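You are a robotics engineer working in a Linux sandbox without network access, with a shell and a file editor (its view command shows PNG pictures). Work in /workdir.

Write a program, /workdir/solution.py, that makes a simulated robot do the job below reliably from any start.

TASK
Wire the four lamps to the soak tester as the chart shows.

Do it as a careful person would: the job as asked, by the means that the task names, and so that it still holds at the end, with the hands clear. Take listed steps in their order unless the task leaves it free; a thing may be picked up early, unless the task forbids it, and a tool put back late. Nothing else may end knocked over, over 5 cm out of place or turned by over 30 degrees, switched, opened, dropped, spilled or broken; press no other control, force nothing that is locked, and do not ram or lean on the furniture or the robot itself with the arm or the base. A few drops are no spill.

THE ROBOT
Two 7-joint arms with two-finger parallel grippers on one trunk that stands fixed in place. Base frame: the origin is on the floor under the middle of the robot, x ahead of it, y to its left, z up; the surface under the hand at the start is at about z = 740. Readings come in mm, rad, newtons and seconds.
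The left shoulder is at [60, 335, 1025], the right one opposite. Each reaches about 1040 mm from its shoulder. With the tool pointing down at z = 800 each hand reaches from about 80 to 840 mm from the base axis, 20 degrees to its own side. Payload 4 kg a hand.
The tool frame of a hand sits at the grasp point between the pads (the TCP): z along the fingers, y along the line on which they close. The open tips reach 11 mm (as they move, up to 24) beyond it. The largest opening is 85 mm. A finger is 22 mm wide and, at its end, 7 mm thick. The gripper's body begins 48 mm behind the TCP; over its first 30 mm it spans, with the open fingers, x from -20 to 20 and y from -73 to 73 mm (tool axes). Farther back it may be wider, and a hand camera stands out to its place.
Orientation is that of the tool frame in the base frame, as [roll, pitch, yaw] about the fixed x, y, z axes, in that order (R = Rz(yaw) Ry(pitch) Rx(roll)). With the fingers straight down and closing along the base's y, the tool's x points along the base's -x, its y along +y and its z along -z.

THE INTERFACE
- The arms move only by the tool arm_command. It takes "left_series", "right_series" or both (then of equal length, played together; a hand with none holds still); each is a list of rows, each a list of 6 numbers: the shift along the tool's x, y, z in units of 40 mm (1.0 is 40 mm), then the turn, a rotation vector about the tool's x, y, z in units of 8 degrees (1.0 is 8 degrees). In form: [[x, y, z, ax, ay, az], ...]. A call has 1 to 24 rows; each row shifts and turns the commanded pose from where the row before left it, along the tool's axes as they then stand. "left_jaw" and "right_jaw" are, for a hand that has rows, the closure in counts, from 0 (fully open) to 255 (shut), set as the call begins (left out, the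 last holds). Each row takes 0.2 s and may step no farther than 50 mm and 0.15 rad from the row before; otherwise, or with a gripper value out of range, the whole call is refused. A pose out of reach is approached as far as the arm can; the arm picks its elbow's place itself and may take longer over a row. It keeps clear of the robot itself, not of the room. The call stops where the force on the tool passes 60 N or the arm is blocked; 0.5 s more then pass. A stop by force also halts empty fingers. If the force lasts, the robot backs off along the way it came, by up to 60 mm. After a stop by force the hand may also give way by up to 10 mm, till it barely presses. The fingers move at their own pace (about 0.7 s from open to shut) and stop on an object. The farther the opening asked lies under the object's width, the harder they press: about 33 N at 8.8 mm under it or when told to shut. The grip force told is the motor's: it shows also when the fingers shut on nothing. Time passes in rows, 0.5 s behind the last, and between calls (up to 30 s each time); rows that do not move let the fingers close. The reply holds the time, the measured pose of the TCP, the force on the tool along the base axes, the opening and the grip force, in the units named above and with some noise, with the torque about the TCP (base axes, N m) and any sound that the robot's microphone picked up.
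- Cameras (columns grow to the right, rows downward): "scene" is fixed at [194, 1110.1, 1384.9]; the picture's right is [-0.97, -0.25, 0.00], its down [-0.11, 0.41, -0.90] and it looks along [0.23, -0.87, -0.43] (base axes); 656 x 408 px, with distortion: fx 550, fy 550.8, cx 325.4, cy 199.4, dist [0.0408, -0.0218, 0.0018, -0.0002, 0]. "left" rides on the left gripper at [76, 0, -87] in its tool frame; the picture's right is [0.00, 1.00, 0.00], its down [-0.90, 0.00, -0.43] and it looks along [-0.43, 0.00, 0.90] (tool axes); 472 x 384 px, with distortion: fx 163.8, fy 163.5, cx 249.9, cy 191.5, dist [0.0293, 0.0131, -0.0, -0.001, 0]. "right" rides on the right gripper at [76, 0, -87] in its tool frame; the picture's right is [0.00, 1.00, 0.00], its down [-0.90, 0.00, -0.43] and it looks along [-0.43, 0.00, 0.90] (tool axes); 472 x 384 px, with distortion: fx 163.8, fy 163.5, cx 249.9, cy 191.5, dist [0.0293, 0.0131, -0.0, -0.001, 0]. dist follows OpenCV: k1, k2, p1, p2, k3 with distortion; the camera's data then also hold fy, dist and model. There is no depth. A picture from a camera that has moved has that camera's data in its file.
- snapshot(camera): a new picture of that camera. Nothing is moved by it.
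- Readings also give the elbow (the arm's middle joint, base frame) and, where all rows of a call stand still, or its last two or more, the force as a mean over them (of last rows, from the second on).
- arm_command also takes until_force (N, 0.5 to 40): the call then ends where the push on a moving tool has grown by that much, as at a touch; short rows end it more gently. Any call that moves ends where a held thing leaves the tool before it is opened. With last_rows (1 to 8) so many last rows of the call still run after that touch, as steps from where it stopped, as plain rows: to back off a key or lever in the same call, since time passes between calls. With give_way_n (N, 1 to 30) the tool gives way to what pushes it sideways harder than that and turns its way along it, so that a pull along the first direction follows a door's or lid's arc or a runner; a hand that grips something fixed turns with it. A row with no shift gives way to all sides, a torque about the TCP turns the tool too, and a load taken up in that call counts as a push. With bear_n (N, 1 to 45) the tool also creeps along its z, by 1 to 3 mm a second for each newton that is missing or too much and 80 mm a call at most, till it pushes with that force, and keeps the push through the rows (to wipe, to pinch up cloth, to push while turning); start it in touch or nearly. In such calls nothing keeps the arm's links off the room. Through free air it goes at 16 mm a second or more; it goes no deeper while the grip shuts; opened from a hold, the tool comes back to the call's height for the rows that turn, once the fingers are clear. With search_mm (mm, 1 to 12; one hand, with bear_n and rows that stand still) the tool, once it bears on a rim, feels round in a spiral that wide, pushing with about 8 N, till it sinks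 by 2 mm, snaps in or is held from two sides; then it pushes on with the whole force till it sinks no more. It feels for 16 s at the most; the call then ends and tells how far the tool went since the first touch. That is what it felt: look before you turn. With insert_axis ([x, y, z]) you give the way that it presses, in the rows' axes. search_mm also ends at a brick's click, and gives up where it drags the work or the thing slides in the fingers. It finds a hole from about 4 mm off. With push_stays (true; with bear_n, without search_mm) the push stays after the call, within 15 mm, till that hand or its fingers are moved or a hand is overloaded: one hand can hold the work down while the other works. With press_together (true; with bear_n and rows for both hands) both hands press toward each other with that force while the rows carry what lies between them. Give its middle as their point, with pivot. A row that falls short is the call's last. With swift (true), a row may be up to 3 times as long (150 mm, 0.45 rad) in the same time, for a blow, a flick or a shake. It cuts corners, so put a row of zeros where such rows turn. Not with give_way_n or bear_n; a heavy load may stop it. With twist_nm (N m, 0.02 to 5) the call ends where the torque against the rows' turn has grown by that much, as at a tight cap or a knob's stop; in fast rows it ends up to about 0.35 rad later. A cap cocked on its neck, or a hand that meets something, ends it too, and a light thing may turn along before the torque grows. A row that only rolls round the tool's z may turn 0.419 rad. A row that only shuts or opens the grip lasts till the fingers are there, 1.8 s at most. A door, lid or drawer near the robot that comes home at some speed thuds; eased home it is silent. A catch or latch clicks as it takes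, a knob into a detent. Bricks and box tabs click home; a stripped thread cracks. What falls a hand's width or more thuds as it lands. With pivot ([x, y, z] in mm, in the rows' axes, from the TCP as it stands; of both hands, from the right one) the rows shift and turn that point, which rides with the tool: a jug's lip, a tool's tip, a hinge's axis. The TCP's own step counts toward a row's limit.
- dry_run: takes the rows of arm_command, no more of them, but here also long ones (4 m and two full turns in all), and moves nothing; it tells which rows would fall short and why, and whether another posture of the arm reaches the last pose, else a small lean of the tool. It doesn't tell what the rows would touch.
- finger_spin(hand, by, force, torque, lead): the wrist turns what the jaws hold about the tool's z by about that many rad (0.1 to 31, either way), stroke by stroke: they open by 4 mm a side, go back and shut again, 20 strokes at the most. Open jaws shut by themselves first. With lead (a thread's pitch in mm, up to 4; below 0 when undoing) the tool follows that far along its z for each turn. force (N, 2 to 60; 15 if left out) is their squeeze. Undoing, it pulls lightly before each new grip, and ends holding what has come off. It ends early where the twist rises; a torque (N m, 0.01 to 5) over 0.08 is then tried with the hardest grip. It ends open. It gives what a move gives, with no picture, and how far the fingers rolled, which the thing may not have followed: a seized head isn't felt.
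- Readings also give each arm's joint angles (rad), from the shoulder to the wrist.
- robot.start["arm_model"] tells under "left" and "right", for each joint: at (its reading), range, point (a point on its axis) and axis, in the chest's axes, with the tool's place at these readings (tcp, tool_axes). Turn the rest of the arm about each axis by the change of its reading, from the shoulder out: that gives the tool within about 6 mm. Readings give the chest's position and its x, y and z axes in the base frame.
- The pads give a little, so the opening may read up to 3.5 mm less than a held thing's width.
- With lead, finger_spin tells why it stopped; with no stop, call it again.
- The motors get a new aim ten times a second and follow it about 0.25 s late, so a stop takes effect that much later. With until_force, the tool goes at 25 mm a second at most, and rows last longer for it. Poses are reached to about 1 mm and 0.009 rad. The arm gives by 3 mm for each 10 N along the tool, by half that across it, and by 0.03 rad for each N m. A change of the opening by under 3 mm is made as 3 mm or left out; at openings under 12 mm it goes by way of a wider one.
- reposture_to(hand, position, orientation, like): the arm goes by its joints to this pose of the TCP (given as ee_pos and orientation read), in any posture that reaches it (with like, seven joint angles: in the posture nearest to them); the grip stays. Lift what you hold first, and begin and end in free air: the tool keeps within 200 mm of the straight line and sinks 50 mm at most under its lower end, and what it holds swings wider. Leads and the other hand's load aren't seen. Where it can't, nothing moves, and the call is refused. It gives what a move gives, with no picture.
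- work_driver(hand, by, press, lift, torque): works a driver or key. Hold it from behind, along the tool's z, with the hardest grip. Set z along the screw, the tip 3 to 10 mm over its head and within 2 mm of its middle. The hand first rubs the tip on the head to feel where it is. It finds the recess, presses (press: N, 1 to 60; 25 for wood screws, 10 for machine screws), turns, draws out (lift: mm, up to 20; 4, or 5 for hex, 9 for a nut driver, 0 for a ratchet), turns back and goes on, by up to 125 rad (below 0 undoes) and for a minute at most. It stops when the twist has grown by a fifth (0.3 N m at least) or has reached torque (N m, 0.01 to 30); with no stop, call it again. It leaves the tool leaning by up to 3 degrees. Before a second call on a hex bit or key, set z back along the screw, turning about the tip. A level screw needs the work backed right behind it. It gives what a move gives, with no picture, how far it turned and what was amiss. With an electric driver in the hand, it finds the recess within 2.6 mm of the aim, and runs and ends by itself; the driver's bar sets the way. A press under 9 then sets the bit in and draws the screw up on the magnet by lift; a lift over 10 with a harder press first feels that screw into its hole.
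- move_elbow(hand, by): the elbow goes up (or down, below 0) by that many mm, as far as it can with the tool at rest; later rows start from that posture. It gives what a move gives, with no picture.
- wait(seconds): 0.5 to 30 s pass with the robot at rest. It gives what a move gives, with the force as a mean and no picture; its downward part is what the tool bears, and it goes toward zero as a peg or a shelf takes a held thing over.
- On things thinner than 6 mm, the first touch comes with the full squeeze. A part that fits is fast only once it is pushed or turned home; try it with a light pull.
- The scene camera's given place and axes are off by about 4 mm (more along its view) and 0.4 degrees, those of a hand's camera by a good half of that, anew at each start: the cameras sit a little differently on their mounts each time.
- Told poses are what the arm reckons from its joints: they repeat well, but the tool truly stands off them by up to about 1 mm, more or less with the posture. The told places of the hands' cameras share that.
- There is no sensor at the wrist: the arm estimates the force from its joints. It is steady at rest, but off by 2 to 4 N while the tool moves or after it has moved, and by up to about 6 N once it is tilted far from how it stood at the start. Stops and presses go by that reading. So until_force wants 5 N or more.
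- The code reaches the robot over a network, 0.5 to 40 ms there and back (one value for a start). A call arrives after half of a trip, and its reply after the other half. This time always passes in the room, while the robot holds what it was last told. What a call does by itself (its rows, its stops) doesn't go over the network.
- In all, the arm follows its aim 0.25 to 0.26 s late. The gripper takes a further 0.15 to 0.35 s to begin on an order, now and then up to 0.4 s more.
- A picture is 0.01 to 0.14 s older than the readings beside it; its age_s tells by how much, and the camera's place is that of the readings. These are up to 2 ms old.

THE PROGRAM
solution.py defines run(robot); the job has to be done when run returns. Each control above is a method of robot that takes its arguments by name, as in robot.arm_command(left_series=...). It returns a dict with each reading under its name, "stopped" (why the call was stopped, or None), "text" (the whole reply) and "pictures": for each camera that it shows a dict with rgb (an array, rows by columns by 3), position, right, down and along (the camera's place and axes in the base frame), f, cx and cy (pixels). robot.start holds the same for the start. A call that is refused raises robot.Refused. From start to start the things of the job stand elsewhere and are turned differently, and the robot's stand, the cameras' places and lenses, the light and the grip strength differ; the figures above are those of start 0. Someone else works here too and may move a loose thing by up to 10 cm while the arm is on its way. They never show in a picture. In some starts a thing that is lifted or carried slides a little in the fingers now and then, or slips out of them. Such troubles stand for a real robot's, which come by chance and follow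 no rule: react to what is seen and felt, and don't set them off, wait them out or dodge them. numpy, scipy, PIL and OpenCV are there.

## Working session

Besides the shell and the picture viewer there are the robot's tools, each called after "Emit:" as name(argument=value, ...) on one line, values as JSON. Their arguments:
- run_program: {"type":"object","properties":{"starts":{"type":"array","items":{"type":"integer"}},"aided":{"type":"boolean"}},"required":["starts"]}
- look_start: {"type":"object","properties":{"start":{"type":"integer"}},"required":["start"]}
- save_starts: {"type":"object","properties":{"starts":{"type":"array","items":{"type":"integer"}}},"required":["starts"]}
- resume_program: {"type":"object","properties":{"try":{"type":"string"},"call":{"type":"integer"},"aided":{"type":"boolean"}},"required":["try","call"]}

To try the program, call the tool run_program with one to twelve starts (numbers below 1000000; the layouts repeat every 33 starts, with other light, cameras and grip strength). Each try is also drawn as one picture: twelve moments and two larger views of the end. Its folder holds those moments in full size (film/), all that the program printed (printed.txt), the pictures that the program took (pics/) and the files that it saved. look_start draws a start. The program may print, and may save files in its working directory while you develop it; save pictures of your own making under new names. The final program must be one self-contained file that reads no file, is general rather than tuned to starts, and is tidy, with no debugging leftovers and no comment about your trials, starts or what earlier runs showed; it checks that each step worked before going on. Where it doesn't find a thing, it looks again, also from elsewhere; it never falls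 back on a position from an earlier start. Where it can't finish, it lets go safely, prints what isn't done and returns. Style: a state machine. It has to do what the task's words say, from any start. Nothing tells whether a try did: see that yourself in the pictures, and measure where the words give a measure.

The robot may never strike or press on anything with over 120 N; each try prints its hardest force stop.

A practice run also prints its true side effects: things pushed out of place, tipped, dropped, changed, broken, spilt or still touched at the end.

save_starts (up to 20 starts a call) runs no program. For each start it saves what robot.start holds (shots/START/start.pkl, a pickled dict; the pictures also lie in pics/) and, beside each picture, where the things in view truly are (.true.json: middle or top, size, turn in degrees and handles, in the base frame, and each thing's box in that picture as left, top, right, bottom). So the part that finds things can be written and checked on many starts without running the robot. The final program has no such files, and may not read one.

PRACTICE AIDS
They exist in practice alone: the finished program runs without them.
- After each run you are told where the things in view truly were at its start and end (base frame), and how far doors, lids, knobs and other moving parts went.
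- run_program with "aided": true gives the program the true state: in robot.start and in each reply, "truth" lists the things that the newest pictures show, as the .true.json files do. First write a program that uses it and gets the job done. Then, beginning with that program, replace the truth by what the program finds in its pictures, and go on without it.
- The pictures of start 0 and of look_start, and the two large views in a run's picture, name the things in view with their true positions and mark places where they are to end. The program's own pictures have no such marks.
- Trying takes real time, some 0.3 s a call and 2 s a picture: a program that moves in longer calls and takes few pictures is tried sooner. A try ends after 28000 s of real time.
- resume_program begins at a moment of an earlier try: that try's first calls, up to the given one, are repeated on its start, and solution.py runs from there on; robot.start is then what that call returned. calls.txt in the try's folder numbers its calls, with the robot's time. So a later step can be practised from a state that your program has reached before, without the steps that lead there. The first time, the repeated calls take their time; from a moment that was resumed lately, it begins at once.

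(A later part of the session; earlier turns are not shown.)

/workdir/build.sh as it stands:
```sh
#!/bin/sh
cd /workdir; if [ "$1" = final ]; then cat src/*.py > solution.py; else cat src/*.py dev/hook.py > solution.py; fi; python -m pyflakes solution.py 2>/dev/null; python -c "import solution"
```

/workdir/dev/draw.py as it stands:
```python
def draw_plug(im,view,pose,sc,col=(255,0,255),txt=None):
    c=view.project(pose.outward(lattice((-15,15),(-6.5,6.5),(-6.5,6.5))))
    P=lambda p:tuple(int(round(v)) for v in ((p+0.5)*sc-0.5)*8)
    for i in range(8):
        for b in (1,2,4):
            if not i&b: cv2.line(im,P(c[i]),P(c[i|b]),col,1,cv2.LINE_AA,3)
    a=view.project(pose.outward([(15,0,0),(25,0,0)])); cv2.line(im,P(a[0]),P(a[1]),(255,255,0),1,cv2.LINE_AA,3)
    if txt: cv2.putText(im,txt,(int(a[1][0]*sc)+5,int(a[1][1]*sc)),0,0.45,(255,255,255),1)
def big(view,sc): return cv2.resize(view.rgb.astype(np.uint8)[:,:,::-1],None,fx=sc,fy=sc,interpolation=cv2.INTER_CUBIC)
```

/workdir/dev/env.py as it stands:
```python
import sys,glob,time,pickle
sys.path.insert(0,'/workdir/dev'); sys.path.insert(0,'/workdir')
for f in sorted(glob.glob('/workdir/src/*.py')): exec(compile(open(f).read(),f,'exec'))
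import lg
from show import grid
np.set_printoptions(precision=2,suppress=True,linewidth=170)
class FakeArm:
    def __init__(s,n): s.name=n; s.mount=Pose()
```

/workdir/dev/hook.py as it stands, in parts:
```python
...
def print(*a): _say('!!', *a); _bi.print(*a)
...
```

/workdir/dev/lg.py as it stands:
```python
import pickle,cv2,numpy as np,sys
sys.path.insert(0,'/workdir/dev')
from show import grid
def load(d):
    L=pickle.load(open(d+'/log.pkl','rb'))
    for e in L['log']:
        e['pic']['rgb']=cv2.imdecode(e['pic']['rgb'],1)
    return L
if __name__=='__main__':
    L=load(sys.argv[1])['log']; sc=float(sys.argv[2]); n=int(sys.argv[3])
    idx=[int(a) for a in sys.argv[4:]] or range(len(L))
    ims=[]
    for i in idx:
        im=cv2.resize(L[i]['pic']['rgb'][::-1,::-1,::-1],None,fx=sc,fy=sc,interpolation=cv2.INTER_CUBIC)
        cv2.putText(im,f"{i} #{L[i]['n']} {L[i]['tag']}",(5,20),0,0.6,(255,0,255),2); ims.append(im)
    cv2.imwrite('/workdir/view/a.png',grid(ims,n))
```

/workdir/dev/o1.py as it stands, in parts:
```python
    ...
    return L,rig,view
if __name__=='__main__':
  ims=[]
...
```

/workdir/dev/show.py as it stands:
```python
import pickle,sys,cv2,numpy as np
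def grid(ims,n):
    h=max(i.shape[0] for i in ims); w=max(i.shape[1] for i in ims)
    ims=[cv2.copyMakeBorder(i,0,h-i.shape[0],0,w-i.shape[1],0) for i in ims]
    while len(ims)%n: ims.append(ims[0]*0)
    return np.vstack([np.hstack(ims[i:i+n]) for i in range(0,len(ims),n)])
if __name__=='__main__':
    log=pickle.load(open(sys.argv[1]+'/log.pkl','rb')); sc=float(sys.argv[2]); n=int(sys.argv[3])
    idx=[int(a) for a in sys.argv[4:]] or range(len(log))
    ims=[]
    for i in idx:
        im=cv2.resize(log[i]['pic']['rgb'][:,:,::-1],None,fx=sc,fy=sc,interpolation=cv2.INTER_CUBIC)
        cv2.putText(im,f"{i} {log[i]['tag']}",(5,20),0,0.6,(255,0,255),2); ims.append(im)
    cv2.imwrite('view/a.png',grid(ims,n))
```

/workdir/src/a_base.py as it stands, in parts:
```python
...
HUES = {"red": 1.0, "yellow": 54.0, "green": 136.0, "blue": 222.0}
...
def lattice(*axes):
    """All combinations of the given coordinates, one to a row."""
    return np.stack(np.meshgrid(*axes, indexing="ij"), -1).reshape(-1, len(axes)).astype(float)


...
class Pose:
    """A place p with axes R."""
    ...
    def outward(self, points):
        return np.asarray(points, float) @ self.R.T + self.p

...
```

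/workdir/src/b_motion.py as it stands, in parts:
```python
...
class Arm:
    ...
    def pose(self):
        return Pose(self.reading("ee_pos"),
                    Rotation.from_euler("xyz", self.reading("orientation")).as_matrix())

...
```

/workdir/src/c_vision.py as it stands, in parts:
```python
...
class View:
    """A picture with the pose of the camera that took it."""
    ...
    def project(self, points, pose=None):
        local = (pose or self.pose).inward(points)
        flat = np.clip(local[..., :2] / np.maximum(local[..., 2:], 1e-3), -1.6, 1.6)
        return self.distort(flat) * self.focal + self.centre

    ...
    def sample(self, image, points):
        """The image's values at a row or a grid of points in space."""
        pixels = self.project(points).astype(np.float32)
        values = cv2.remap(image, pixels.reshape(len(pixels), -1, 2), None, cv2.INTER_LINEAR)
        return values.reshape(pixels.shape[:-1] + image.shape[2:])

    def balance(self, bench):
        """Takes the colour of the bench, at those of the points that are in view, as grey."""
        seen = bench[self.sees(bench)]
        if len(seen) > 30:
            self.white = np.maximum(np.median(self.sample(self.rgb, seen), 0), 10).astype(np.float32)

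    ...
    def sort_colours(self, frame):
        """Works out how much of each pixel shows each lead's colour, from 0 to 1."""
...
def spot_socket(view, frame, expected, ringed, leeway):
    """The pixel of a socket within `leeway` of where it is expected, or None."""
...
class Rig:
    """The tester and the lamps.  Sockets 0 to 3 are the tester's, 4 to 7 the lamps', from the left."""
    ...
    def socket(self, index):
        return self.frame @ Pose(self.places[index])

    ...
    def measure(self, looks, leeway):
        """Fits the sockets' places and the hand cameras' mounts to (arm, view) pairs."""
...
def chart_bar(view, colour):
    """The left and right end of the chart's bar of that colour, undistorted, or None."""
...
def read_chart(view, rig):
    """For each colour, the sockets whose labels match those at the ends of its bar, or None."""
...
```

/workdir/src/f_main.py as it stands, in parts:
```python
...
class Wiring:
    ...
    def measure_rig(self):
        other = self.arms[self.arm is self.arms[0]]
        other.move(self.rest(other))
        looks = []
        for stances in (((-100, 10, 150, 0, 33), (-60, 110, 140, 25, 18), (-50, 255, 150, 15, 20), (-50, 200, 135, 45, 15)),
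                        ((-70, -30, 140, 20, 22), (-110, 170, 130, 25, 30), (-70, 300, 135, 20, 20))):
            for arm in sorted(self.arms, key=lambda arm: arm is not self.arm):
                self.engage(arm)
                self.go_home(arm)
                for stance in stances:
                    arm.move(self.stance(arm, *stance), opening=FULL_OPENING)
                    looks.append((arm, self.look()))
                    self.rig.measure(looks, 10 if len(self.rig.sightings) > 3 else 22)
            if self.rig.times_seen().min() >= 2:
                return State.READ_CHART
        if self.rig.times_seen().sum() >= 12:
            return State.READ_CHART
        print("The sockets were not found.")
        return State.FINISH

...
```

Emit:
run_program(starts=[0], aided=true)

```text
start 0: the program ran to its end; ended at 72 s after 50 calls; force stops 0; side effects: none; picture: runs/010_start0/film.png
truly, at the start (base frame, mm): red lead middle [285.0, 332.0, 742.0]; red plug middle [313.0, 176.0, 746.0], turned -148.0 degrees; red plug middle [360.0, 192.0, 746.0], turned -151.0 degrees; blue lead middle [493.0, -317.0, 742.0]; blue plug middle [409.0, -182.0, 746.0], turned -83.0 degrees; blue plug middle [455.0, -163.0, 746.0], turned -119.0 degrees; yellow lead middle [520.0, 122.0, 742.0]; yellow plug middle [473.0, -19.0, 746.0], turned 38.0 degrees; yellow plug middle [518.0, -41.0, 746.0], turned 64.0 degrees; green lead middle [355.0, -187.0, 742.0]; green plug middle [359.0, -35.0, 746.0], turned 96.0 degrees; green plug middle [409.0, -34.0, 746.0], turned 70.0 degrees
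truly, at the end (base frame, mm): red lead middle [285.0, 332.0, 742.0]; red plug middle [313.0, 176.0, 746.0], turned -148.0 degrees; red plug middle [360.0, 192.0, 746.0], turned -151.0 degrees; blue lead middle [493.0, -317.0, 742.0]; blue plug middle [409.0, -182.0, 746.0], turned -83.0 degrees; blue plug middle [455.0, -163.0, 746.0], turned -119.0 degrees; yellow lead middle [520.0, 122.0, 742.0]; yellow plug middle [473.0, -19.0, 746.0], turned 38.0 degrees; yellow plug middle [518.0, -41.0, 746.0], turned 64.0 degrees; green lead middle [355.0, -187.0, 742.0]; green plug middle [359.0, -35.0, 746.0], turned 96.0 degrees; green plug middle [409.0, -34.0, 746.0], turned 70.0 degrees
The chart could not be read.
wired 0 rounds 0 t 71.3
```

```bash
cd /workdir && cat runs/010_start0/log.txt | grep -v "pic " | head -40; python dev/lg.py runs/010_start0 0.8 4 0 1 2 3 4 6 15 16
```

```text
FIND_RIG
MEASURE_RIG
  #1 t3 r 11  p[-182.7 -509.8 260.1] F[-0 -0 -2] g85.2 
  #2 t4 l 5  p[-185.1 69.2 269.8] F[1 -1 1] g85.2 
  #3 t6 l 5 t_jaw=0 p[-100.6 10.4 149.7] F[-1 0 0] g85.2 
  #5 t8 l 6 t_jaw=0 p[-59.2 109.9 140.7] F[-0 -1 0] g85.2 
  #7 t10 l 5 t_jaw=0 p[-50.1 255.8 150.1] F[-2 -1 0] g85.2 
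  #9 t11 l 6 t_jaw=0 p[-50.0 199.5 135.0] F[0 0 2] g85.2 
  #11 t14 l 8  p[-185.7 69.2 269.8] F[1 -0 1] g85.2 
  #12 t17 l 13  p[-176.0 510.8 259.6] F[0 0 0] g85.2 
  #13 t20 r 14  p[-184.0 -69.3 268.9] F[0 -2 -2] g85.2 
  #14 t21 r 3  p[-184.9 -69.9 270.0] F[0 -1 -2] g85.2 
  #15 t23 r 5 t_jaw=0 p[-100.3 -10.1 149.4] F[-0 -2 -2] g85.2 
  #17 t25 r 6 t_jaw=0 p[-60.2 -110.8 140.3] F[0 -2 -1] g85.2 
  #19 t27 r 5 t_jaw=0 p[-49.7 -255.1 150.2] F[-0 -1 -1] g85.2 
  #21 t29 r 6 t_jaw=0 p[-49.5 -200.2 135.1] F[0 -1 -1] g85.2 
  #23 t31 r 8  p[-185.4 -69.3 270.0] F[-0 -1 -1] g85.2 
  #24 t33 r 7 t_jaw=0 p[-69.0 30.0 139.0] F[0 -0 -1] g85.2 
  #26 t36 r 7 t_jaw=0 p[-110.2 -170.9 130.2] F[-0 -2 -1] g85.2 
  #28 t38 r 5 t_jaw=0 p[-70.1 -300.1 134.9] F[1 -1 -1] g85.2 
  #30 t41 r 10  p[-185.1 -69.7 269.7] F[0 -2 -2] g85.2 
  #31 t44 r 13  p[-175.5 -510.4 259.3] F[0 -0 -1] g85.2 
  #32 t47 l 14  p[-184.5 69.8 270.0] F[-1 0 -1] g85.2 
  #33 t48 l 3  p[-184.6 69.6 269.8] F[-0 0 -0] g85.2 
  #34 t50 l 7 t_jaw=0 p[-69.0 -29.3 139.7] F[-0 0 -1] g85.2 
  #36 t53 l 7 t_jaw=0 p[-110.2 170.2 130.1] F[0 -0 1] g85.2 
  #38 t55 l 5 t_jaw=0 p[-70.0 300.2 135.4] F[0 -1 -1] g85.2 
READ_CHART
 rig [575.0 -19.7 739.7][0.0 0.0 0.0] [7 6 6 8 1 6 6 2]
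  #40 t58 l 10  p[-184.6 69.8 269.8] F[0 -0 1] g85.2 
  #41 t59 l reposture_to  p[-184.8 69.9 269.9] F[-0 0 0] g85.2 
  #42 t62 l 8 t_jaw=0 p[49.5 19.7 329.7] F[-3 0 -0] g85.2 
  #44 t64 l 9  p[-185.6 69.5 270.0] F[1 -1 0] g85.2 
  #45 t66 l 7 t_jaw=0 p[20.5 19.1 319.5] F[-2 -0 -2] g85.2 
  #47 t69 l 8  p[-185.1 69.2 270.5] F[1 -0 1] g85.2 
  #48 t71 l 8 t_jaw=0 p[61.0 -19.7 348.7] F[-2 0 -0] g85.2 
!! The chart could not be read.
FINISH
!! wired 0 rounds 0 t 71.3
```

View /workdir/view/a.png

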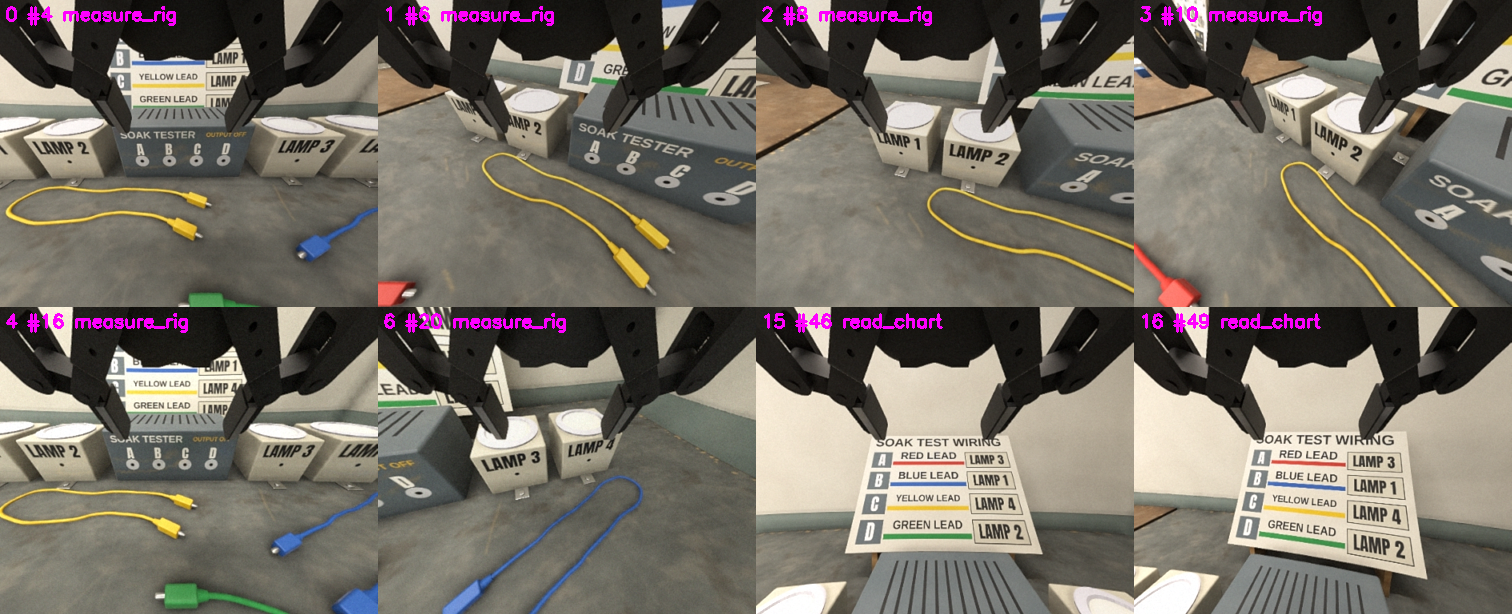

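```bash
cd /workdir && cat >> dev/env.py <<'E'
exec(open('/workdir/dev/draw.py').read())
def openrun(d):
    L=lg.load(d); p,R,places,m=L['extra']['rig']; rig=Rig(Pose(p,R)); rig.places=places
    arms={n:FakeArm(n) for n in m}
    for n in m: arms[n].mount=Pose(*m[n])
    bench=rig.frame.outward(lattice(np.arange(-320,-10,12),np.arange(-500,501,12),[0]))
    def view(i,col=True):
        e=L['log'][i]; v=View(e['pic'],arms[e['cam']].mount)
        w=View([x for x in L['log'] if x['cam']==e['cam']][0]['pic'],Pose()); w.balance(bench); v.white=w.white
        v.balance(bench)
        if col: v.sort_colours(rig.frame)
        return v
    return L['log'],rig,view,arms
E
cat > dev/o4.py <<'E'
exec(open('/workdir/dev/env.py').read())
L,rig,view,arms=openrun(sys.argv[1])
mm=cv2.minMaxLoc; last=[0]
def spy(m): r=mm(m); last[0]=r[1]; return r
cv2.minMaxLoc=spy
looks=[]; ims=[]
for i,e in enumerate(L):
    if e['tag']=='measure_rig':
        v=view(i,False); looks.append((arms[e['cam']],v)); out=[]
        for k in range(8):
            place=rig.socket(k).p; s=rig.frame.R.T@(place-v.pose.p); last[0]=0
            r=spot_socket(v,rig.frame,place,k<4,10)
            out.append(f"{s[0]/np.linalg.norm(s):.2f}/{last[0]:.2f}{'*' if r is not None else ' '}"+(f"{np.linalg.norm(r-v.project(place)):.1f}" if r is not None else '   '))
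        print(i,' '.join(out))
rig.measure(looks,10)
lsa=linear_sum_assignment
def linear_sum_assignment(m): print(-m); return lsa(m)
for i,e in enumerate(L):
    if e['tag']=='read_chart':
        v=view(i); print([chart_bar(v,c) is not None for c in HUES], read_chart(v,rig)); T=v.tints
        ims.append((np.dstack([T['blue'],T['green']+T['yellow'],T['red']+T['yellow']]).clip(0,1)*255).astype(np.uint8)[::-1,::-1])
cv2.imwrite('view/a.png',grid(ims,3))
E
python dev/o4.py runs/010_start0
```

```text
0 0.79/0.90*0.0 0.82/0.92*0.3 0.81/0.93*0.3 0.77/0.90*0.3 0.50/0.00     0.64/0.98*0.6 0.61/0.98*0.3 0.47/0.00    
1 0.69/0.92*0.3 0.68/0.90*0.3 0.64/0.92*0.4 0.58/0.90*0.0 0.44/0.00     0.59/0.00     0.43/0.00     0.33/0.00    
2 0.54/0.92*0.9 0.49/0.00     0.43/0.00     0.39/0.00     0.61/0.97*0.0 0.66/0.98*0.5 0.30/0.00     0.24/0.00    
3 0.57/0.91*0.4 0.52/0.00     0.47/0.00     0.41/0.00     0.42/0.00     0.56/0.99*0.4 0.30/0.00     0.23/0.00    
4 0.79/0.93*0.0 0.82/0.92*0.0 0.83/0.93*0.0 0.81/0.92*0.0 0.50/0.00     0.63/0.98*0.4 0.66/0.98*0.4 0.51/0.98*0.0
5 0.57/0.00     0.63/0.91*0.0 0.67/0.92*0.0 0.69/0.91*0.3 0.33/0.00     0.43/0.00     0.58/0.00     0.44/0.00    
6 0.39/0.00     0.43/0.00     0.49/0.00     0.54/0.91*0.4 0.24/0.00     0.30/0.00     0.66/0.98*0.3 0.60/0.97*0.0
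7 0.41/0.00     0.46/0.00     0.52/0.00     0.57/0.91*0.7 0.23/0.00     0.30/0.00     0.56/0.98*0.4 0.42/0.00    
8 0.74/0.93*0.4 0.73/0.91*0.5 0.69/0.00     0.63/0.00     0.48/0.00     0.63/0.98*0.7 0.47/0.00     0.36/0.00    
9 0.66/0.00     0.73/0.00     0.79/0.91*0.8 0.84/0.90*0.6 0.40/0.00     0.51/0.00     0.82/0.00     0.66/0.00    
10 0.41/0.00     0.45/0.00     0.50/0.00     0.56/0.00     0.26/0.00     0.32/0.00     0.72/0.98*0.0 0.72/0.00    
11 0.63/0.00     0.69/0.00     0.73/0.92*0.4 0.74/0.91*0.4 0.37/0.00     0.48/0.00     0.63/0.98*0.7 0.47/0.00    
12 0.84/0.92*0.5 0.79/0.90*0.6 0.73/0.79*1.3 0.66/0.00     0.66/0.00     0.82/0.00     0.51/0.00     0.40/0.00    
13 0.56/0.00     0.50/0.00     0.45/0.00     0.40/0.00     0.72/0.00     0.72/0.98*0.5 0.32/0.00     0.26/0.00    
[[0.95 0.89 0.82 0.86]
 [0.9  0.95 0.89 0.92]
 [0.83 0.85 0.94 0.85]
 [0.88 0.94 0.9  0.95]]
[[0.   0.8  0.97 0.  ]
 [0.   0.61 0.72 0.  ]
 [0.   0.59 0.74 0.  ]
 [0.   0.97 0.79 0.  ]]
[True, True, True, True] None
[[0.98 0.9  0.84 0.89]
 [0.89 0.97 0.9  0.94]
 [0.83 0.85 0.93 0.85]
 [0.88 0.93 0.89 0.94]]
[[0.   0.8  0.97 0.  ]
 [0.   0.65 0.71 0.  ]
 [0.   0.61 0.76 0.  ]
 [0.   0.96 0.79 0.  ]]
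[True, True, True, True] None
[[0.98 0.9  0.83 0.88]
 [0.91 0.98 0.91 0.95]
 [0.85 0.87 0.95 0.87]
 [0.9  0.95 0.91 0.95]]
[[0.   0.77 0.97 0.  ]
 [0.   0.62 0.69 0.  ]
 [0.   0.58 0.73 0.  ]
 [0.   0.97 0.8  0.  ]]
[True, True, True, True] None
```

View /workdir/view/a.png

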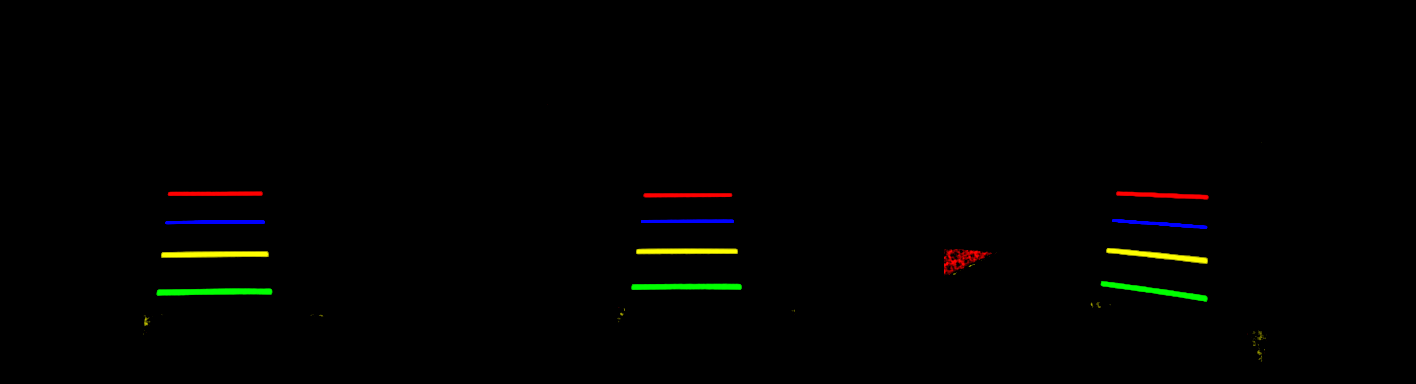

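```bash
cd /workdir && python - <<'E'
s=open('src/f_main.py').read()
s=s.replace("""(((-100, 10, 150, 0, 33), (-60, 110, 140, 25, 18), (-50, 255, 150, 15, 20), (-50, 200, 135, 45, 15)),
                        ((-70, -30, 140, 20, 22), (-110, 170, 130, 25, 30), (-70, 300, 135, 20, 20))):""","""(((-85, 10, 150, 0, 34), (-60, 130, 140, 40, 20), (-40, 250, 150, 10, 30), (-45, 350, 145, 30, 28)),
                        ((-45, -20, 145, 10, 28), (-45, 180, 145, 5, 28), (-30, 310, 145, 15, 25))):""")
open('src/f_main.py','w').write(s)
E
./build.sh
```

```text
(no output)
```

Emit:
run_program(starts=[0], aided=true)

```text
start 0: the program ran to its end; ended at 368 s after 245 calls; force stops 0; side effects: none; picture: runs/011_start0/film.png
truly, at the start (base frame, mm): red lead middle [285.0, 332.0, 742.0]; red plug middle [313.0, 176.0, 746.0], turned -148.0 degrees; red plug middle [360.0, 192.0, 746.0], turned -151.0 degrees; blue lead middle [493.0, -317.0, 742.0]; blue plug middle [409.0, -182.0, 746.0], turned -83.0 degrees; blue plug middle [455.0, -163.0, 746.0], turned -119.0 degrees; yellow lead middle [520.0, 122.0, 742.0]; yellow plug middle [473.0, -19.0, 746.0], turned 38.0 degrees; yellow plug middle [518.0, -41.0, 746.0], turned 64.0 degrees; green lead middle [355.0, -187.0, 742.0]; green plug middle [359.0, -35.0, 746.0], turned 96.0 degrees; green plug middle [409.0, -34.0, 746.0], turned 70.0 degrees
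truly, at the end (base frame, mm): red lead middle [471.0, -51.0, 770.0]; red plug middle [562.0, -225.0, 782.0], turned -92.0 degrees; red plug middle [562.0, 55.0, 782.0], turned 82.0 degrees; blue lead middle [497.0, 89.0, 775.0]; blue plug middle [561.0, 308.0, 782.0], turned 50.0 degrees; blue plug middle [561.0, 5.0, 783.0], turned -164.0 degrees; yellow lead middle [523.0, -121.0, 774.0]; yellow plug middle [562.0, -350.0, 782.0], turned -90.0 degrees; yellow plug middle [568.0, -53.0, 746.0], turned 20.0 degrees; green lead middle [498.0, 31.0, 762.0]; green plug middle [562.0, 185.0, 782.0], turned 156.0 degrees; green plug middle [561.0, -95.0, 783.0], turned 176.0 degrees
INSERT: the yellow plug stopped -1 mm short of home
INSERT: the yellow plug stopped 7 mm short of home
wired 8 rounds 11 t 367.7
```

```bash
cd /workdir && sed -n '/^READ_CHART/,$p' runs/011_start0/log.txt | cut -c1-190 | head -130
```

```text
READ_CHART
 rig [575.3 -19.7 740.3][0.0 0.0 -0.2] [4 4 4 4 2 4 4 2]
  #23 t33 r 11  p[-184.7 -69.9 270.3] F[0 -1 -2] g85.2 
  #24 t35 r 8 t_jaw=0 p[50.3 -20.1 330.1] F[-1 -2 -1] g85.2 
  #25 pic 8 right
SURVEY
  #26 t38 r 9  p[-184.6 -70.8 269.4] F[0 -2 -2] g85.2 
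  #27 t39 r 2  p[-184.5 -70.6 269.3] F[0 -1 -1] g85.2 
  #28 pic 9 right
   found red 0.03[-266 196 6]h-70 | 0.04[-219 212 6]h-70
   found yellow 0.03[-106 1 6]h-115 | 0.03[-61 -21 6]h-115 | 0.43[-94 180 6]h92
   found green 0.02[-220 -17 6]h90 | 0.04[-170 -17 6]h90
   found blue 0.02[-170 -165 6]h112 | 0.03[-124 -145 6]h111 | 0.51[-32 -391 6]h48
INSPECT yellow 2 right grip 0 sides [-105.6 0.8 6.5][0.0 0.0 -115.0] -> 
  #29 t44 r 16  p[-143.0 -80.6 150.0] F[-1 -0 -1] g85.2 
  #30 pic 10 right
   found yellow 0.01[-58 -20 6]h-116 | 0.02[-104 2 6]h-116
GRASP yellow 2 right grip 0 sides [-103.7 2.0 6.5][0.0 0.0 -116.1] -> 
  #31 t46 r 6 t_jaw=177 p[-100.6 8.2 86.5] F[0 1 -0] g26.4 
  #32 pic 11 right
   fit yellow 0.020 d[-0.3 0.0 0.5][0.9 5.0 0.2] truth [0.8 2.0 -0.8] tilt 90
  #33 t47 r 2  p[-100.2 9.3 47.1] F[1 0 -1] g26.4 
  #34 t49 r 7 force=8 p[-100.1 9.8 27.0] F[0 -1 0] g26.4 
  #35 t50 r 1 t_jaw=255 p[-100.1 9.8 27.0] F[0 -1 0] g12.8 
  #36 pic 12 right
   fit yellow 0.032 d[7.0 -2.0 -4.7][-0.0 0.5 0.1] truth [1.0 -0.1 0.2] tilt 90
CARRY
  #37 t56 r 22  p[-52.9 -24.6 62.8] F[-0 -1 -1] g13.2 
INSERT
  #38 pic 13 right
   fit yellow 0.047 d[7.8 0.1 -7.1][-0.0 0.2 -0.6] truth [0.3 -0.9 0.4] tilt 90
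  #39 t57 r 3  p[-38.6 -24.6 62.5] F[0 -1 -2] g13.2 
  #40 t58 r 5 force=12 p[-29.2 -24.5 62.5] F[-7 -1 -0] g13.2 
  #41 t60 r 5 force=25 p[-22.3 -24.5 62.6] F[-20 -5 5] g12.8 heard: snap
LET_GO
  #42 t62 r 1 t_jaw=177 p[-22.3 -24.6 62.7] F[0 -1 -1] g25.9 
  #43 t64 r 7  p[-73.3 -24.8 121.6] F[-0 -2 -2] g25.9 
  #44 pic 14 right
   fit yellow 0.030 d[0.4 -0.4 0.0][0.0 0.0 0.2] truth [1.8 -0.3 -0.3] tilt 89
SURVEY
  #45 t66 r 7  p[-184.8 -70.2 270.3] F[-1 -2 -1] g25.9 
  #46 t67 r 2  p[-184.6 -69.8 270.0] F[-1 -2 -1] g25.9 
  #47 pic 15 right
   found red 0.03[-266 196 6]h-70 | 0.04[-219 212 6]h-70
   found yellow 0.09[7 -22 6]h-1 | 0.10[-60 -22 6]h-108 | 0.43[-49 29 6]h86
   found green 0.02[-220 -17 6]h90 | 0.03[-170 -17 6]h90
   found blue 0.03[-169 -165 6]h112 | 0.04[-123 -146 6]h111 | 0.54[-37 -400 6]h-116
INSPECT blue 1 right grip 0 sides [-123.0 -146.0 6.5][0.0 0.0 110.9] -> 
  #48 t73 r 24  p[-161.6 -63.2 177.8] F[1 -1 -1] g25.9 
  #49 t75 r 8  p[-155.4 -61.9 150.8] F[0 0 -1] g25.9 
  #50 pic 16 right
   found blue 0.01[-120 -144 6]h113 | 0.02[-167 -164 6]h113
GRASP blue 1 right grip 0 sides [-120.4 -144.4 6.5][0.0 0.0 112.9] -> 
  #51 t77 r 6 t_jaw=177 p[-117.2 -151.6 86.5] F[0 -1 -1] g25.9 
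  #52 pic 17 right
   fit blue 0.018 d[0.1 0.1 1.0][2.9 1.2 0.1] truth [0.4 -0.9 -0.8] tilt 90
  #53 t78 r 2  p[-117.6 -151.6 46.8] F[0 0 -2] g25.9 
  #54 t80 r 7 force=8 p[-117.6 -151.5 25.9] F[1 -0 -1] g25.9 
  #55 t81 r 1 t_jaw=255 p[-117.3 -151.4 26.9] F[0 -1 -1] g13.2 
  #56 pic 18 right
   fit blue 0.025 d[10.5 0.9 -8.0][0.0 -2.8 -0.5] truth [0.3 -0.7 0.2] tilt 90
CARRY
  #57 t87 r 24  p[-93.9 -33.4 119.6] F[-0 -1 -1] g13.2 
  #58 t90 r 14  p[-52.6 24.9 61.5] F[1 -1 -1] g13.2 
INSERT
  #59 pic 19 right
   fit blue 0.018 d[4.6 -0.0 -4.6][-0.0 1.6 -0.7] truth [0.6 -0.3 -0.4] tilt 89
  #60 t91 r 3  p[-37.6 24.7 62.3] F[0 -1 -2] g13.2 
  #61 t93 r 5 force=12 p[-28.5 25.3 63.0] F[-6 -4 1] g13.2 
  #62 t94 r 5 force=25 p[-21.4 25.3 63.2] F[-19 -6 6] g13.2 heard: snap
LET_GO
  #63 t96 r 1 t_jaw=177 p[-21.4 25.0 62.4] F[-0 -1 -1] g25.9 
  #64 t98 r 7  p[-73.3 24.6 121.6] F[-1 -1 -2] g25.9 
  #65 pic 20 right
   fit blue 0.029 d[1.2 -0.4 0.0][0.0 0.0 -0.2] truth [1.7 -0.3 0.7] tilt 88
SURVEY
  #66 t100 r 7  p[-185.3 -70.1 270.0] F[-1 -1 -2] g25.9 
  #67 t101 r 2  p[-185.1 -69.6 269.9] F[-1 -0 -2] g25.9 
  #68 pic 21 right
   found red 0.03[-266 196 6]h-70 | 0.04[-219 212 6]h-70
   found yellow 0.07[7 -22 6]h-0 | 0.09[-63 -22 6]h-111 | 0.47[-60 66 6]h-52
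   found green 0.03[-220 -17 6]h90 | 0.03[-170 -17 6]h90
   found blue 0.02[-182 -150 6]h95 | 0.09[9 35 6]h-1 | 0.29[-7 35 6]h-2
INSPECT green 3 right grip 0 sides [-169.9 -17.0 6.5][0.0 0.0 89.9] -> 
  #69 t107 r 24  p[-173.6 33.7 182.7] F[1 0 -1] g25.9 
  #70 t110 r 10  p[-168.8 72.5 150.4] F[1 -1 -0] g25.9 
  #71 pic 22 right
   found green 0.02[-168 -16 6]h91 | 0.02[-218 -17 6]h91
GRASP green 3 right grip 0 sides [-167.8 -16.2 6.5][0.0 0.0 90.8] -> 
  #72 t112 r 6 t_jaw=177 p[-166.9 -24.8 87.1] F[-1 -1 -3] g25.9 
  #73 pic 23 right
   fit green 0.024 d[0.1 0.2 -0.3][3.7 0.7 0.2] truth [1.4 -1.6 -0.8] tilt 90
  #74 t113 r 3  p[-167.9 -24.4 47.3] F[1 -0 -1] g25.9 
  #75 t115 r 7 force=8 p[-168.0 -23.7 26.7] F[1 -1 -2] g25.9 
  #76 t116 r 1 t_jaw=255 p[-167.9 -23.7 26.8] F[1 -1 -1] g13.2 
  #77 pic 24 right
   fit green 0.031 d[14.7 0.9 -12.2][0.1 -6.4 -0.8] truth [1.2 -0.8 0.2] tilt 90
CARRY
  #78 t122 r 24  p[-115.9 -54.9 119.6] F[-1 -0 -1] g13.2 
  #79 t126 r 17  p[-52.4 -75.2 61.9] F[-0 -0 -2] g13.2 
INSERT
  #80 pic 25 right
   fit green 0.016 d[10.4 0.0 -9.2][0.0 -2.1 -0.4] truth [0.7 -0.1 -0.9] tilt 90
  #81 t127 r 3  p[-37.2 -75.0 62.4] F[-1 -0 -1] g13.2 
  #82 t128 r 5 force=12 p[-28.7 -74.6 62.4] F[-6 -2 1] g13.2 
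  #83 t130 r 5 force=25 p[-21.6 -74.6 62.7] F[-20 -4 4] g13.2 heard: snap
LET_GO
  #84 t132 r 1 t_jaw=177 p[-21.5 -74.6 62.8] F[-0 -1 -2] g25.9 
  #85 t134 r 7  p[-73.3 -75.7 121.1] F[1 -1 -1] g25.9 
  #86 pic 26 right
   fit green 0.040 d[0.0 -0.4 0.0][0.0 0.0 0.1] truth [2.0 -0.3 -0.3] tilt 89
SURVEY
  #87 t136 r 7  p[-185.9 -70.5 270.2] F[0 -0 -2] g25.9 
  #88 t137 r reposture_to  p[-185.8 -70.3 269.7] F[0 -1 -2] g25.9 
  #89 t138 r 2  p[-184.7 -70.1 270.7] F[-0 -2 -1] g25.9 
  #90 pic 27 right
   found red 0.03[-266 196 6]h-70 | 0.04[-219 212 6]h-70
   found yellow 0.06[8 -21 6]h-1 | 0.06[-61 -22 6]h-109 | 0.39[-45 20 6]h72
   found green 0.03[-220 -17 6]h91 | 0.07[9 -77 6]h-1 | 0.39[-61 -65 6]h-51
   found blue 0.03[-207 -145 6]h120 | 0.10[8 35 6]h-1 | 0.31[-8 35 6]h-2
INSPECT green 5 right grip 0 sides [-219.6 -16.6 6.5][0.0 0.0 91.0] -> 
  #91 t145 r 24  p[-210.9 34.6 183.2] F[0 -0 -1] g25.9 
  #92 t147 r 10  p[-220.4 73.8 149.6] F[0 -1 -1] g25.9 
  #93 pic 28 right
   found green 0.02[-218 -17 6]h92
GRASP green 5 right grip 0 sides [-217.9 -16.6 6.5][0.0 0.0 92.0] -> 
  #94 t149 r 6 t_jaw=177 p[-217.1 -24.6 86.6] F[-0 -0 -1] g25.9 
  #95 pic 29 right
   fit green 0.023 d[0.1 0.0 -0.2][-0.1 0.3 -0.1] truth [0.5 -1.7 -0.8] tilt 90
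  #96 t150 r 2  p[-217.5 -24.3 47.1] F[1 -0 -2] g25.9 
```

View /workdir/runs/011_start0/film.png

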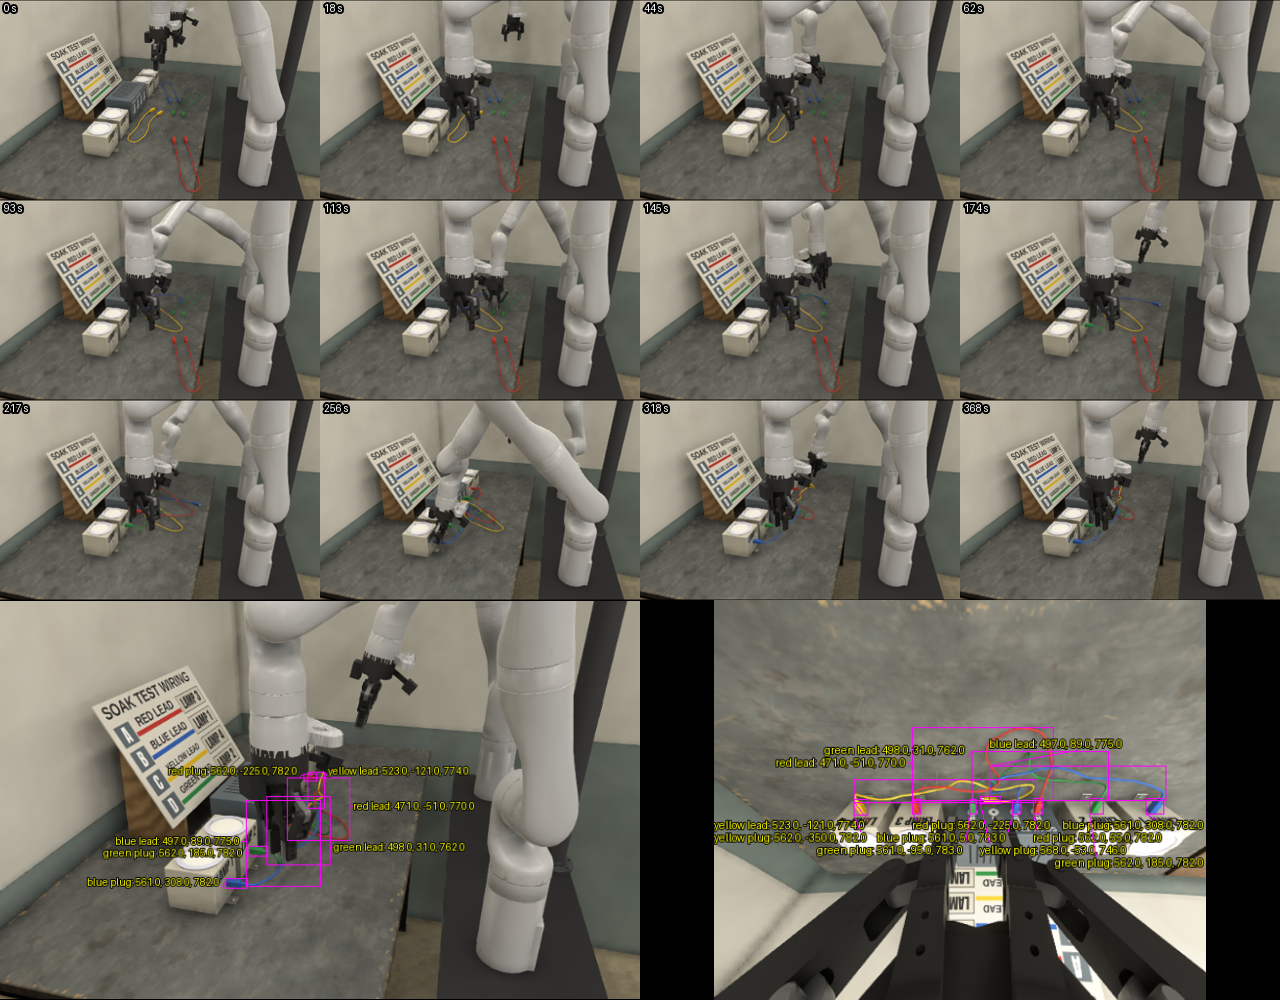

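```bash
cd /workdir && cat > dev/ov.py <<'E'
# top-down (ortho) views of chosen pictures:  ov.py run scale ncols [tag|idx...]
exec(open('/workdir/dev/env.py').read())
def ortho(v,rig,s,x0=-335,x1=50,yh=420,z=6.5):
    xs=np.arange(x1,x0,-s); ys=np.arange(yh,-yh,-s)
    P=rig.frame.outward(lattice(xs,ys,[z])).reshape(len(xs),len(ys),3)
    return np.ascontiguousarray(v.sample(v.rgb,P).astype(np.uint8)[:,:,::-1])
if __name__=='__main__':
  ims=[]
  for d in sys.argv[1].split(','):
    L,rig,view,arms=openrun(d)
    sel=sys.argv[4:] or ['survey','end']
    for i,e in enumerate(L):
        if e['tag'].split()[0] in sel or str(i) in sel:
            im=ortho(view(i,False),rig,float(sys.argv[2])); cv2.putText(im,f"{d.split('start')[1]}:{i} {L[min(i+1,len(L)-1)]['tag']}",(5,im.shape[0]-8),0,0.5,(255,255,255),1); ims.append(im)
  cv2.imwrite('view/a.png',grid(ims,int(sys.argv[3])))
E
cat > dev/cr.py <<'E'
# crops round the fits: cr.py run scale ncols half [tag|idx...]
exec(open('/workdir/dev/env.py').read())
L,rig,view,arms=openrun(sys.argv[1]); sc=float(sys.argv[2]); H=int(sys.argv[4]); sel=sys.argv[5:]; ims=[]
for i,e in enumerate(L):
    if (e['tag'].split()[0] in sel or str(i) in sel) and e['fits']:
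        v=view(i); im=big(v,sc); c,gp,gR,p,R,m=e['fits'][0]
        if 'tint' in sel: im=cv2.resize((np.dstack([v.tints[c]]*3)*200).astype(np.uint8),None,fx=sc,fy=sc,interpolation=cv2.INTER_NEAREST)
        if 'raw' not in sel: draw_plug(im,v,Pose(gp,gR),sc,(255,255,255)); draw_plug(im,v,Pose(p,R),sc)
        u,w=(v.project(gp)*sc).astype(int); h=int(H*sc)
        im=cv2.copyMakeBorder(im,h,h,h,h,0)[max(w,0):w+2*h,max(u,0):u+2*h][::-1,::-1].copy()
        cv2.putText(im,f"{i} {e['tag']} {m:.2f}",(3,14),0,0.45,(255,255,255),1); ims.append(im)
cv2.imwrite('view/b.png',grid(ims,int(sys.argv[3])))
E
python dev/ov.py runs/011_start0 1.7 3; python dev/cr.py runs/011_start0 4 5 36 12 13 18 19 24 25 30 31 36 37 raw; grep -n -A14 "^GRASP yellow" runs/011_start0/log.txt | tail -50 | cut -c1-170 | grep -v "pic "
```

```text
55-   fit yellow 0.047 d[7.8 0.1 -7.1][-0.0 0.2 -0.6] truth [0.3 -0.9 0.4] tilt 90
56-  #39 t57 r 3  p[-38.6 -24.6 62.5] F[0 -1 -2] g13.2 
--
292:GRASP yellow 7 right grip 3 sides [-11.3 -24.5 6.5][0.0 0.0 -0.5] -> 
293-  #181 t277 l 10  p[-185.0 70.4 270.0] F[2 -1 -0] g25.9 
294-  #182 t280 l 13  p[-177.3 510.3 260.0] F[-0 -1 0] g25.9 
295-  #183 t283 r 14  p[-183.9 -69.3 268.8] F[0 -1 -2] g25.9 
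296-  #184 t286 r 9 t_jaw=177 p[-16.8 -24.6 89.1] F[1 -0 -0] g25.9 
298-   fit yellow 0.169 d[-0.8 -0.8 14.0][-8.3 -4.3 -1.1] truth [-8.8 -0.9 -0.8] tilt 90
299-  #186 t287 r 2  p[-17.7 -24.6 63.6] F[2 -0 -1] g25.9 
300-  #187 t289 r 7 force=8 p[-18.1 -24.4 44.4] F[1 -1 -1] g25.9 
301-  #188 t290 r 1 t_jaw=255 p[-18.1 -24.1 44.4] F[1 1 -1] g12.8 
303-   fit yellow 0.276 d[-17.5 0.2 26.2][1.0 -26.2 -3.2] truth [-8.0 -1.3 -14.9] tilt 90
304-CARRY
305-  #190 t295 r 21  p[-52.0 -329.8 66.4] F[0 -1 -1] g13.2 heard: pop
306-INSERT
--
332:GRASP yellow 7 right grip 0 sides [-85.0 -351.5 6.5][0.0 0.0 -41.1] -> 
333-  #207 t318 r 6 t_jaw=177 p[-91.0 -345.1 86.3] F[-1 -1 -1] g25.9 
335-   fit yellow 0.023 d[-0.1 -0.4 3.3][-14.9 2.2 -0.6] truth [2.2 0.5 1.2] tilt 90
336-  #209 t319 r 2  p[-91.7 -346.4 50.4] F[-0 -1 -1] g25.9 
337-  #210 t321 r 7 force=8 p[-91.3 -346.5 30.5] F[-0 -1 -2] g25.9 
338-  #211 t322 r 1 t_jaw=255 p[-91.3 -346.5 30.5] F[-0 -1 -2] g13.7 
340-   fit yellow 0.035 d[5.5 -1.4 -6.2][-0.0 3.7 -1.2] truth [2.8 -1.2 -3.1] tilt 90
341-CARRY
342-  #213 t326 r 14  p[-53.6 -329.5 62.7] F[0 -1 -1] g13.7 
343-INSERT
345-   fit yellow 0.034 d[6.5 -0.3 -6.6][-0.0 2.7 -1.1] truth [2.6 -0.9 -3.3] tilt 90
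346-  #215 t327 r 3  p[-38.4 -330.4 62.9] F[-1 -2 -2] g13.7 
--
369:GRASP yellow 7 right grip 1 sides [-91.8 -345.9 6.5][0.0 0.0 -39.0] -> 
370-  #230 t350 r 6 t_jaw=177 p[-101.3 -338.7 87.9] F[-0 0 -1] g25.9 
372-   fit yellow 0.024 d[-0.1 -0.1 2.3][-9.0 4.1 -0.8] truth [2.5 1.2 1.2] tilt 90
373-  #232 t351 r 2  p[-100.7 -338.6 49.6] F[1 -1 -2] g25.9 
374-  #233 t352 r 7 force=8 p[-100.3 -338.1 29.8] F[0 -1 -1] g25.9 
375-  #234 t354 r 1 t_jaw=255 p[-100.3 -338.1 29.8] F[0 -1 -1] g13.2 
377-   fit yellow 0.067 d[4.4 -1.4 -3.0][-0.0 1.6 -1.9] truth [2.5 -0.7 -2.2] tilt 90
378-CARRY
379-  #236 t357 r 13  p[-56.6 -330.3 62.9] F[0 -1 -2] g13.2 
380-INSERT
382-   fit yellow 0.070 d[5.9 0.1 -4.4][-0.0 1.5 -1.9] truth [3.0 -0.1 -2.3] tilt 90
383-  #238 t358 r 3  p[-41.8 -330.1 62.8] F[-0 -2 -2] g13.2 
```

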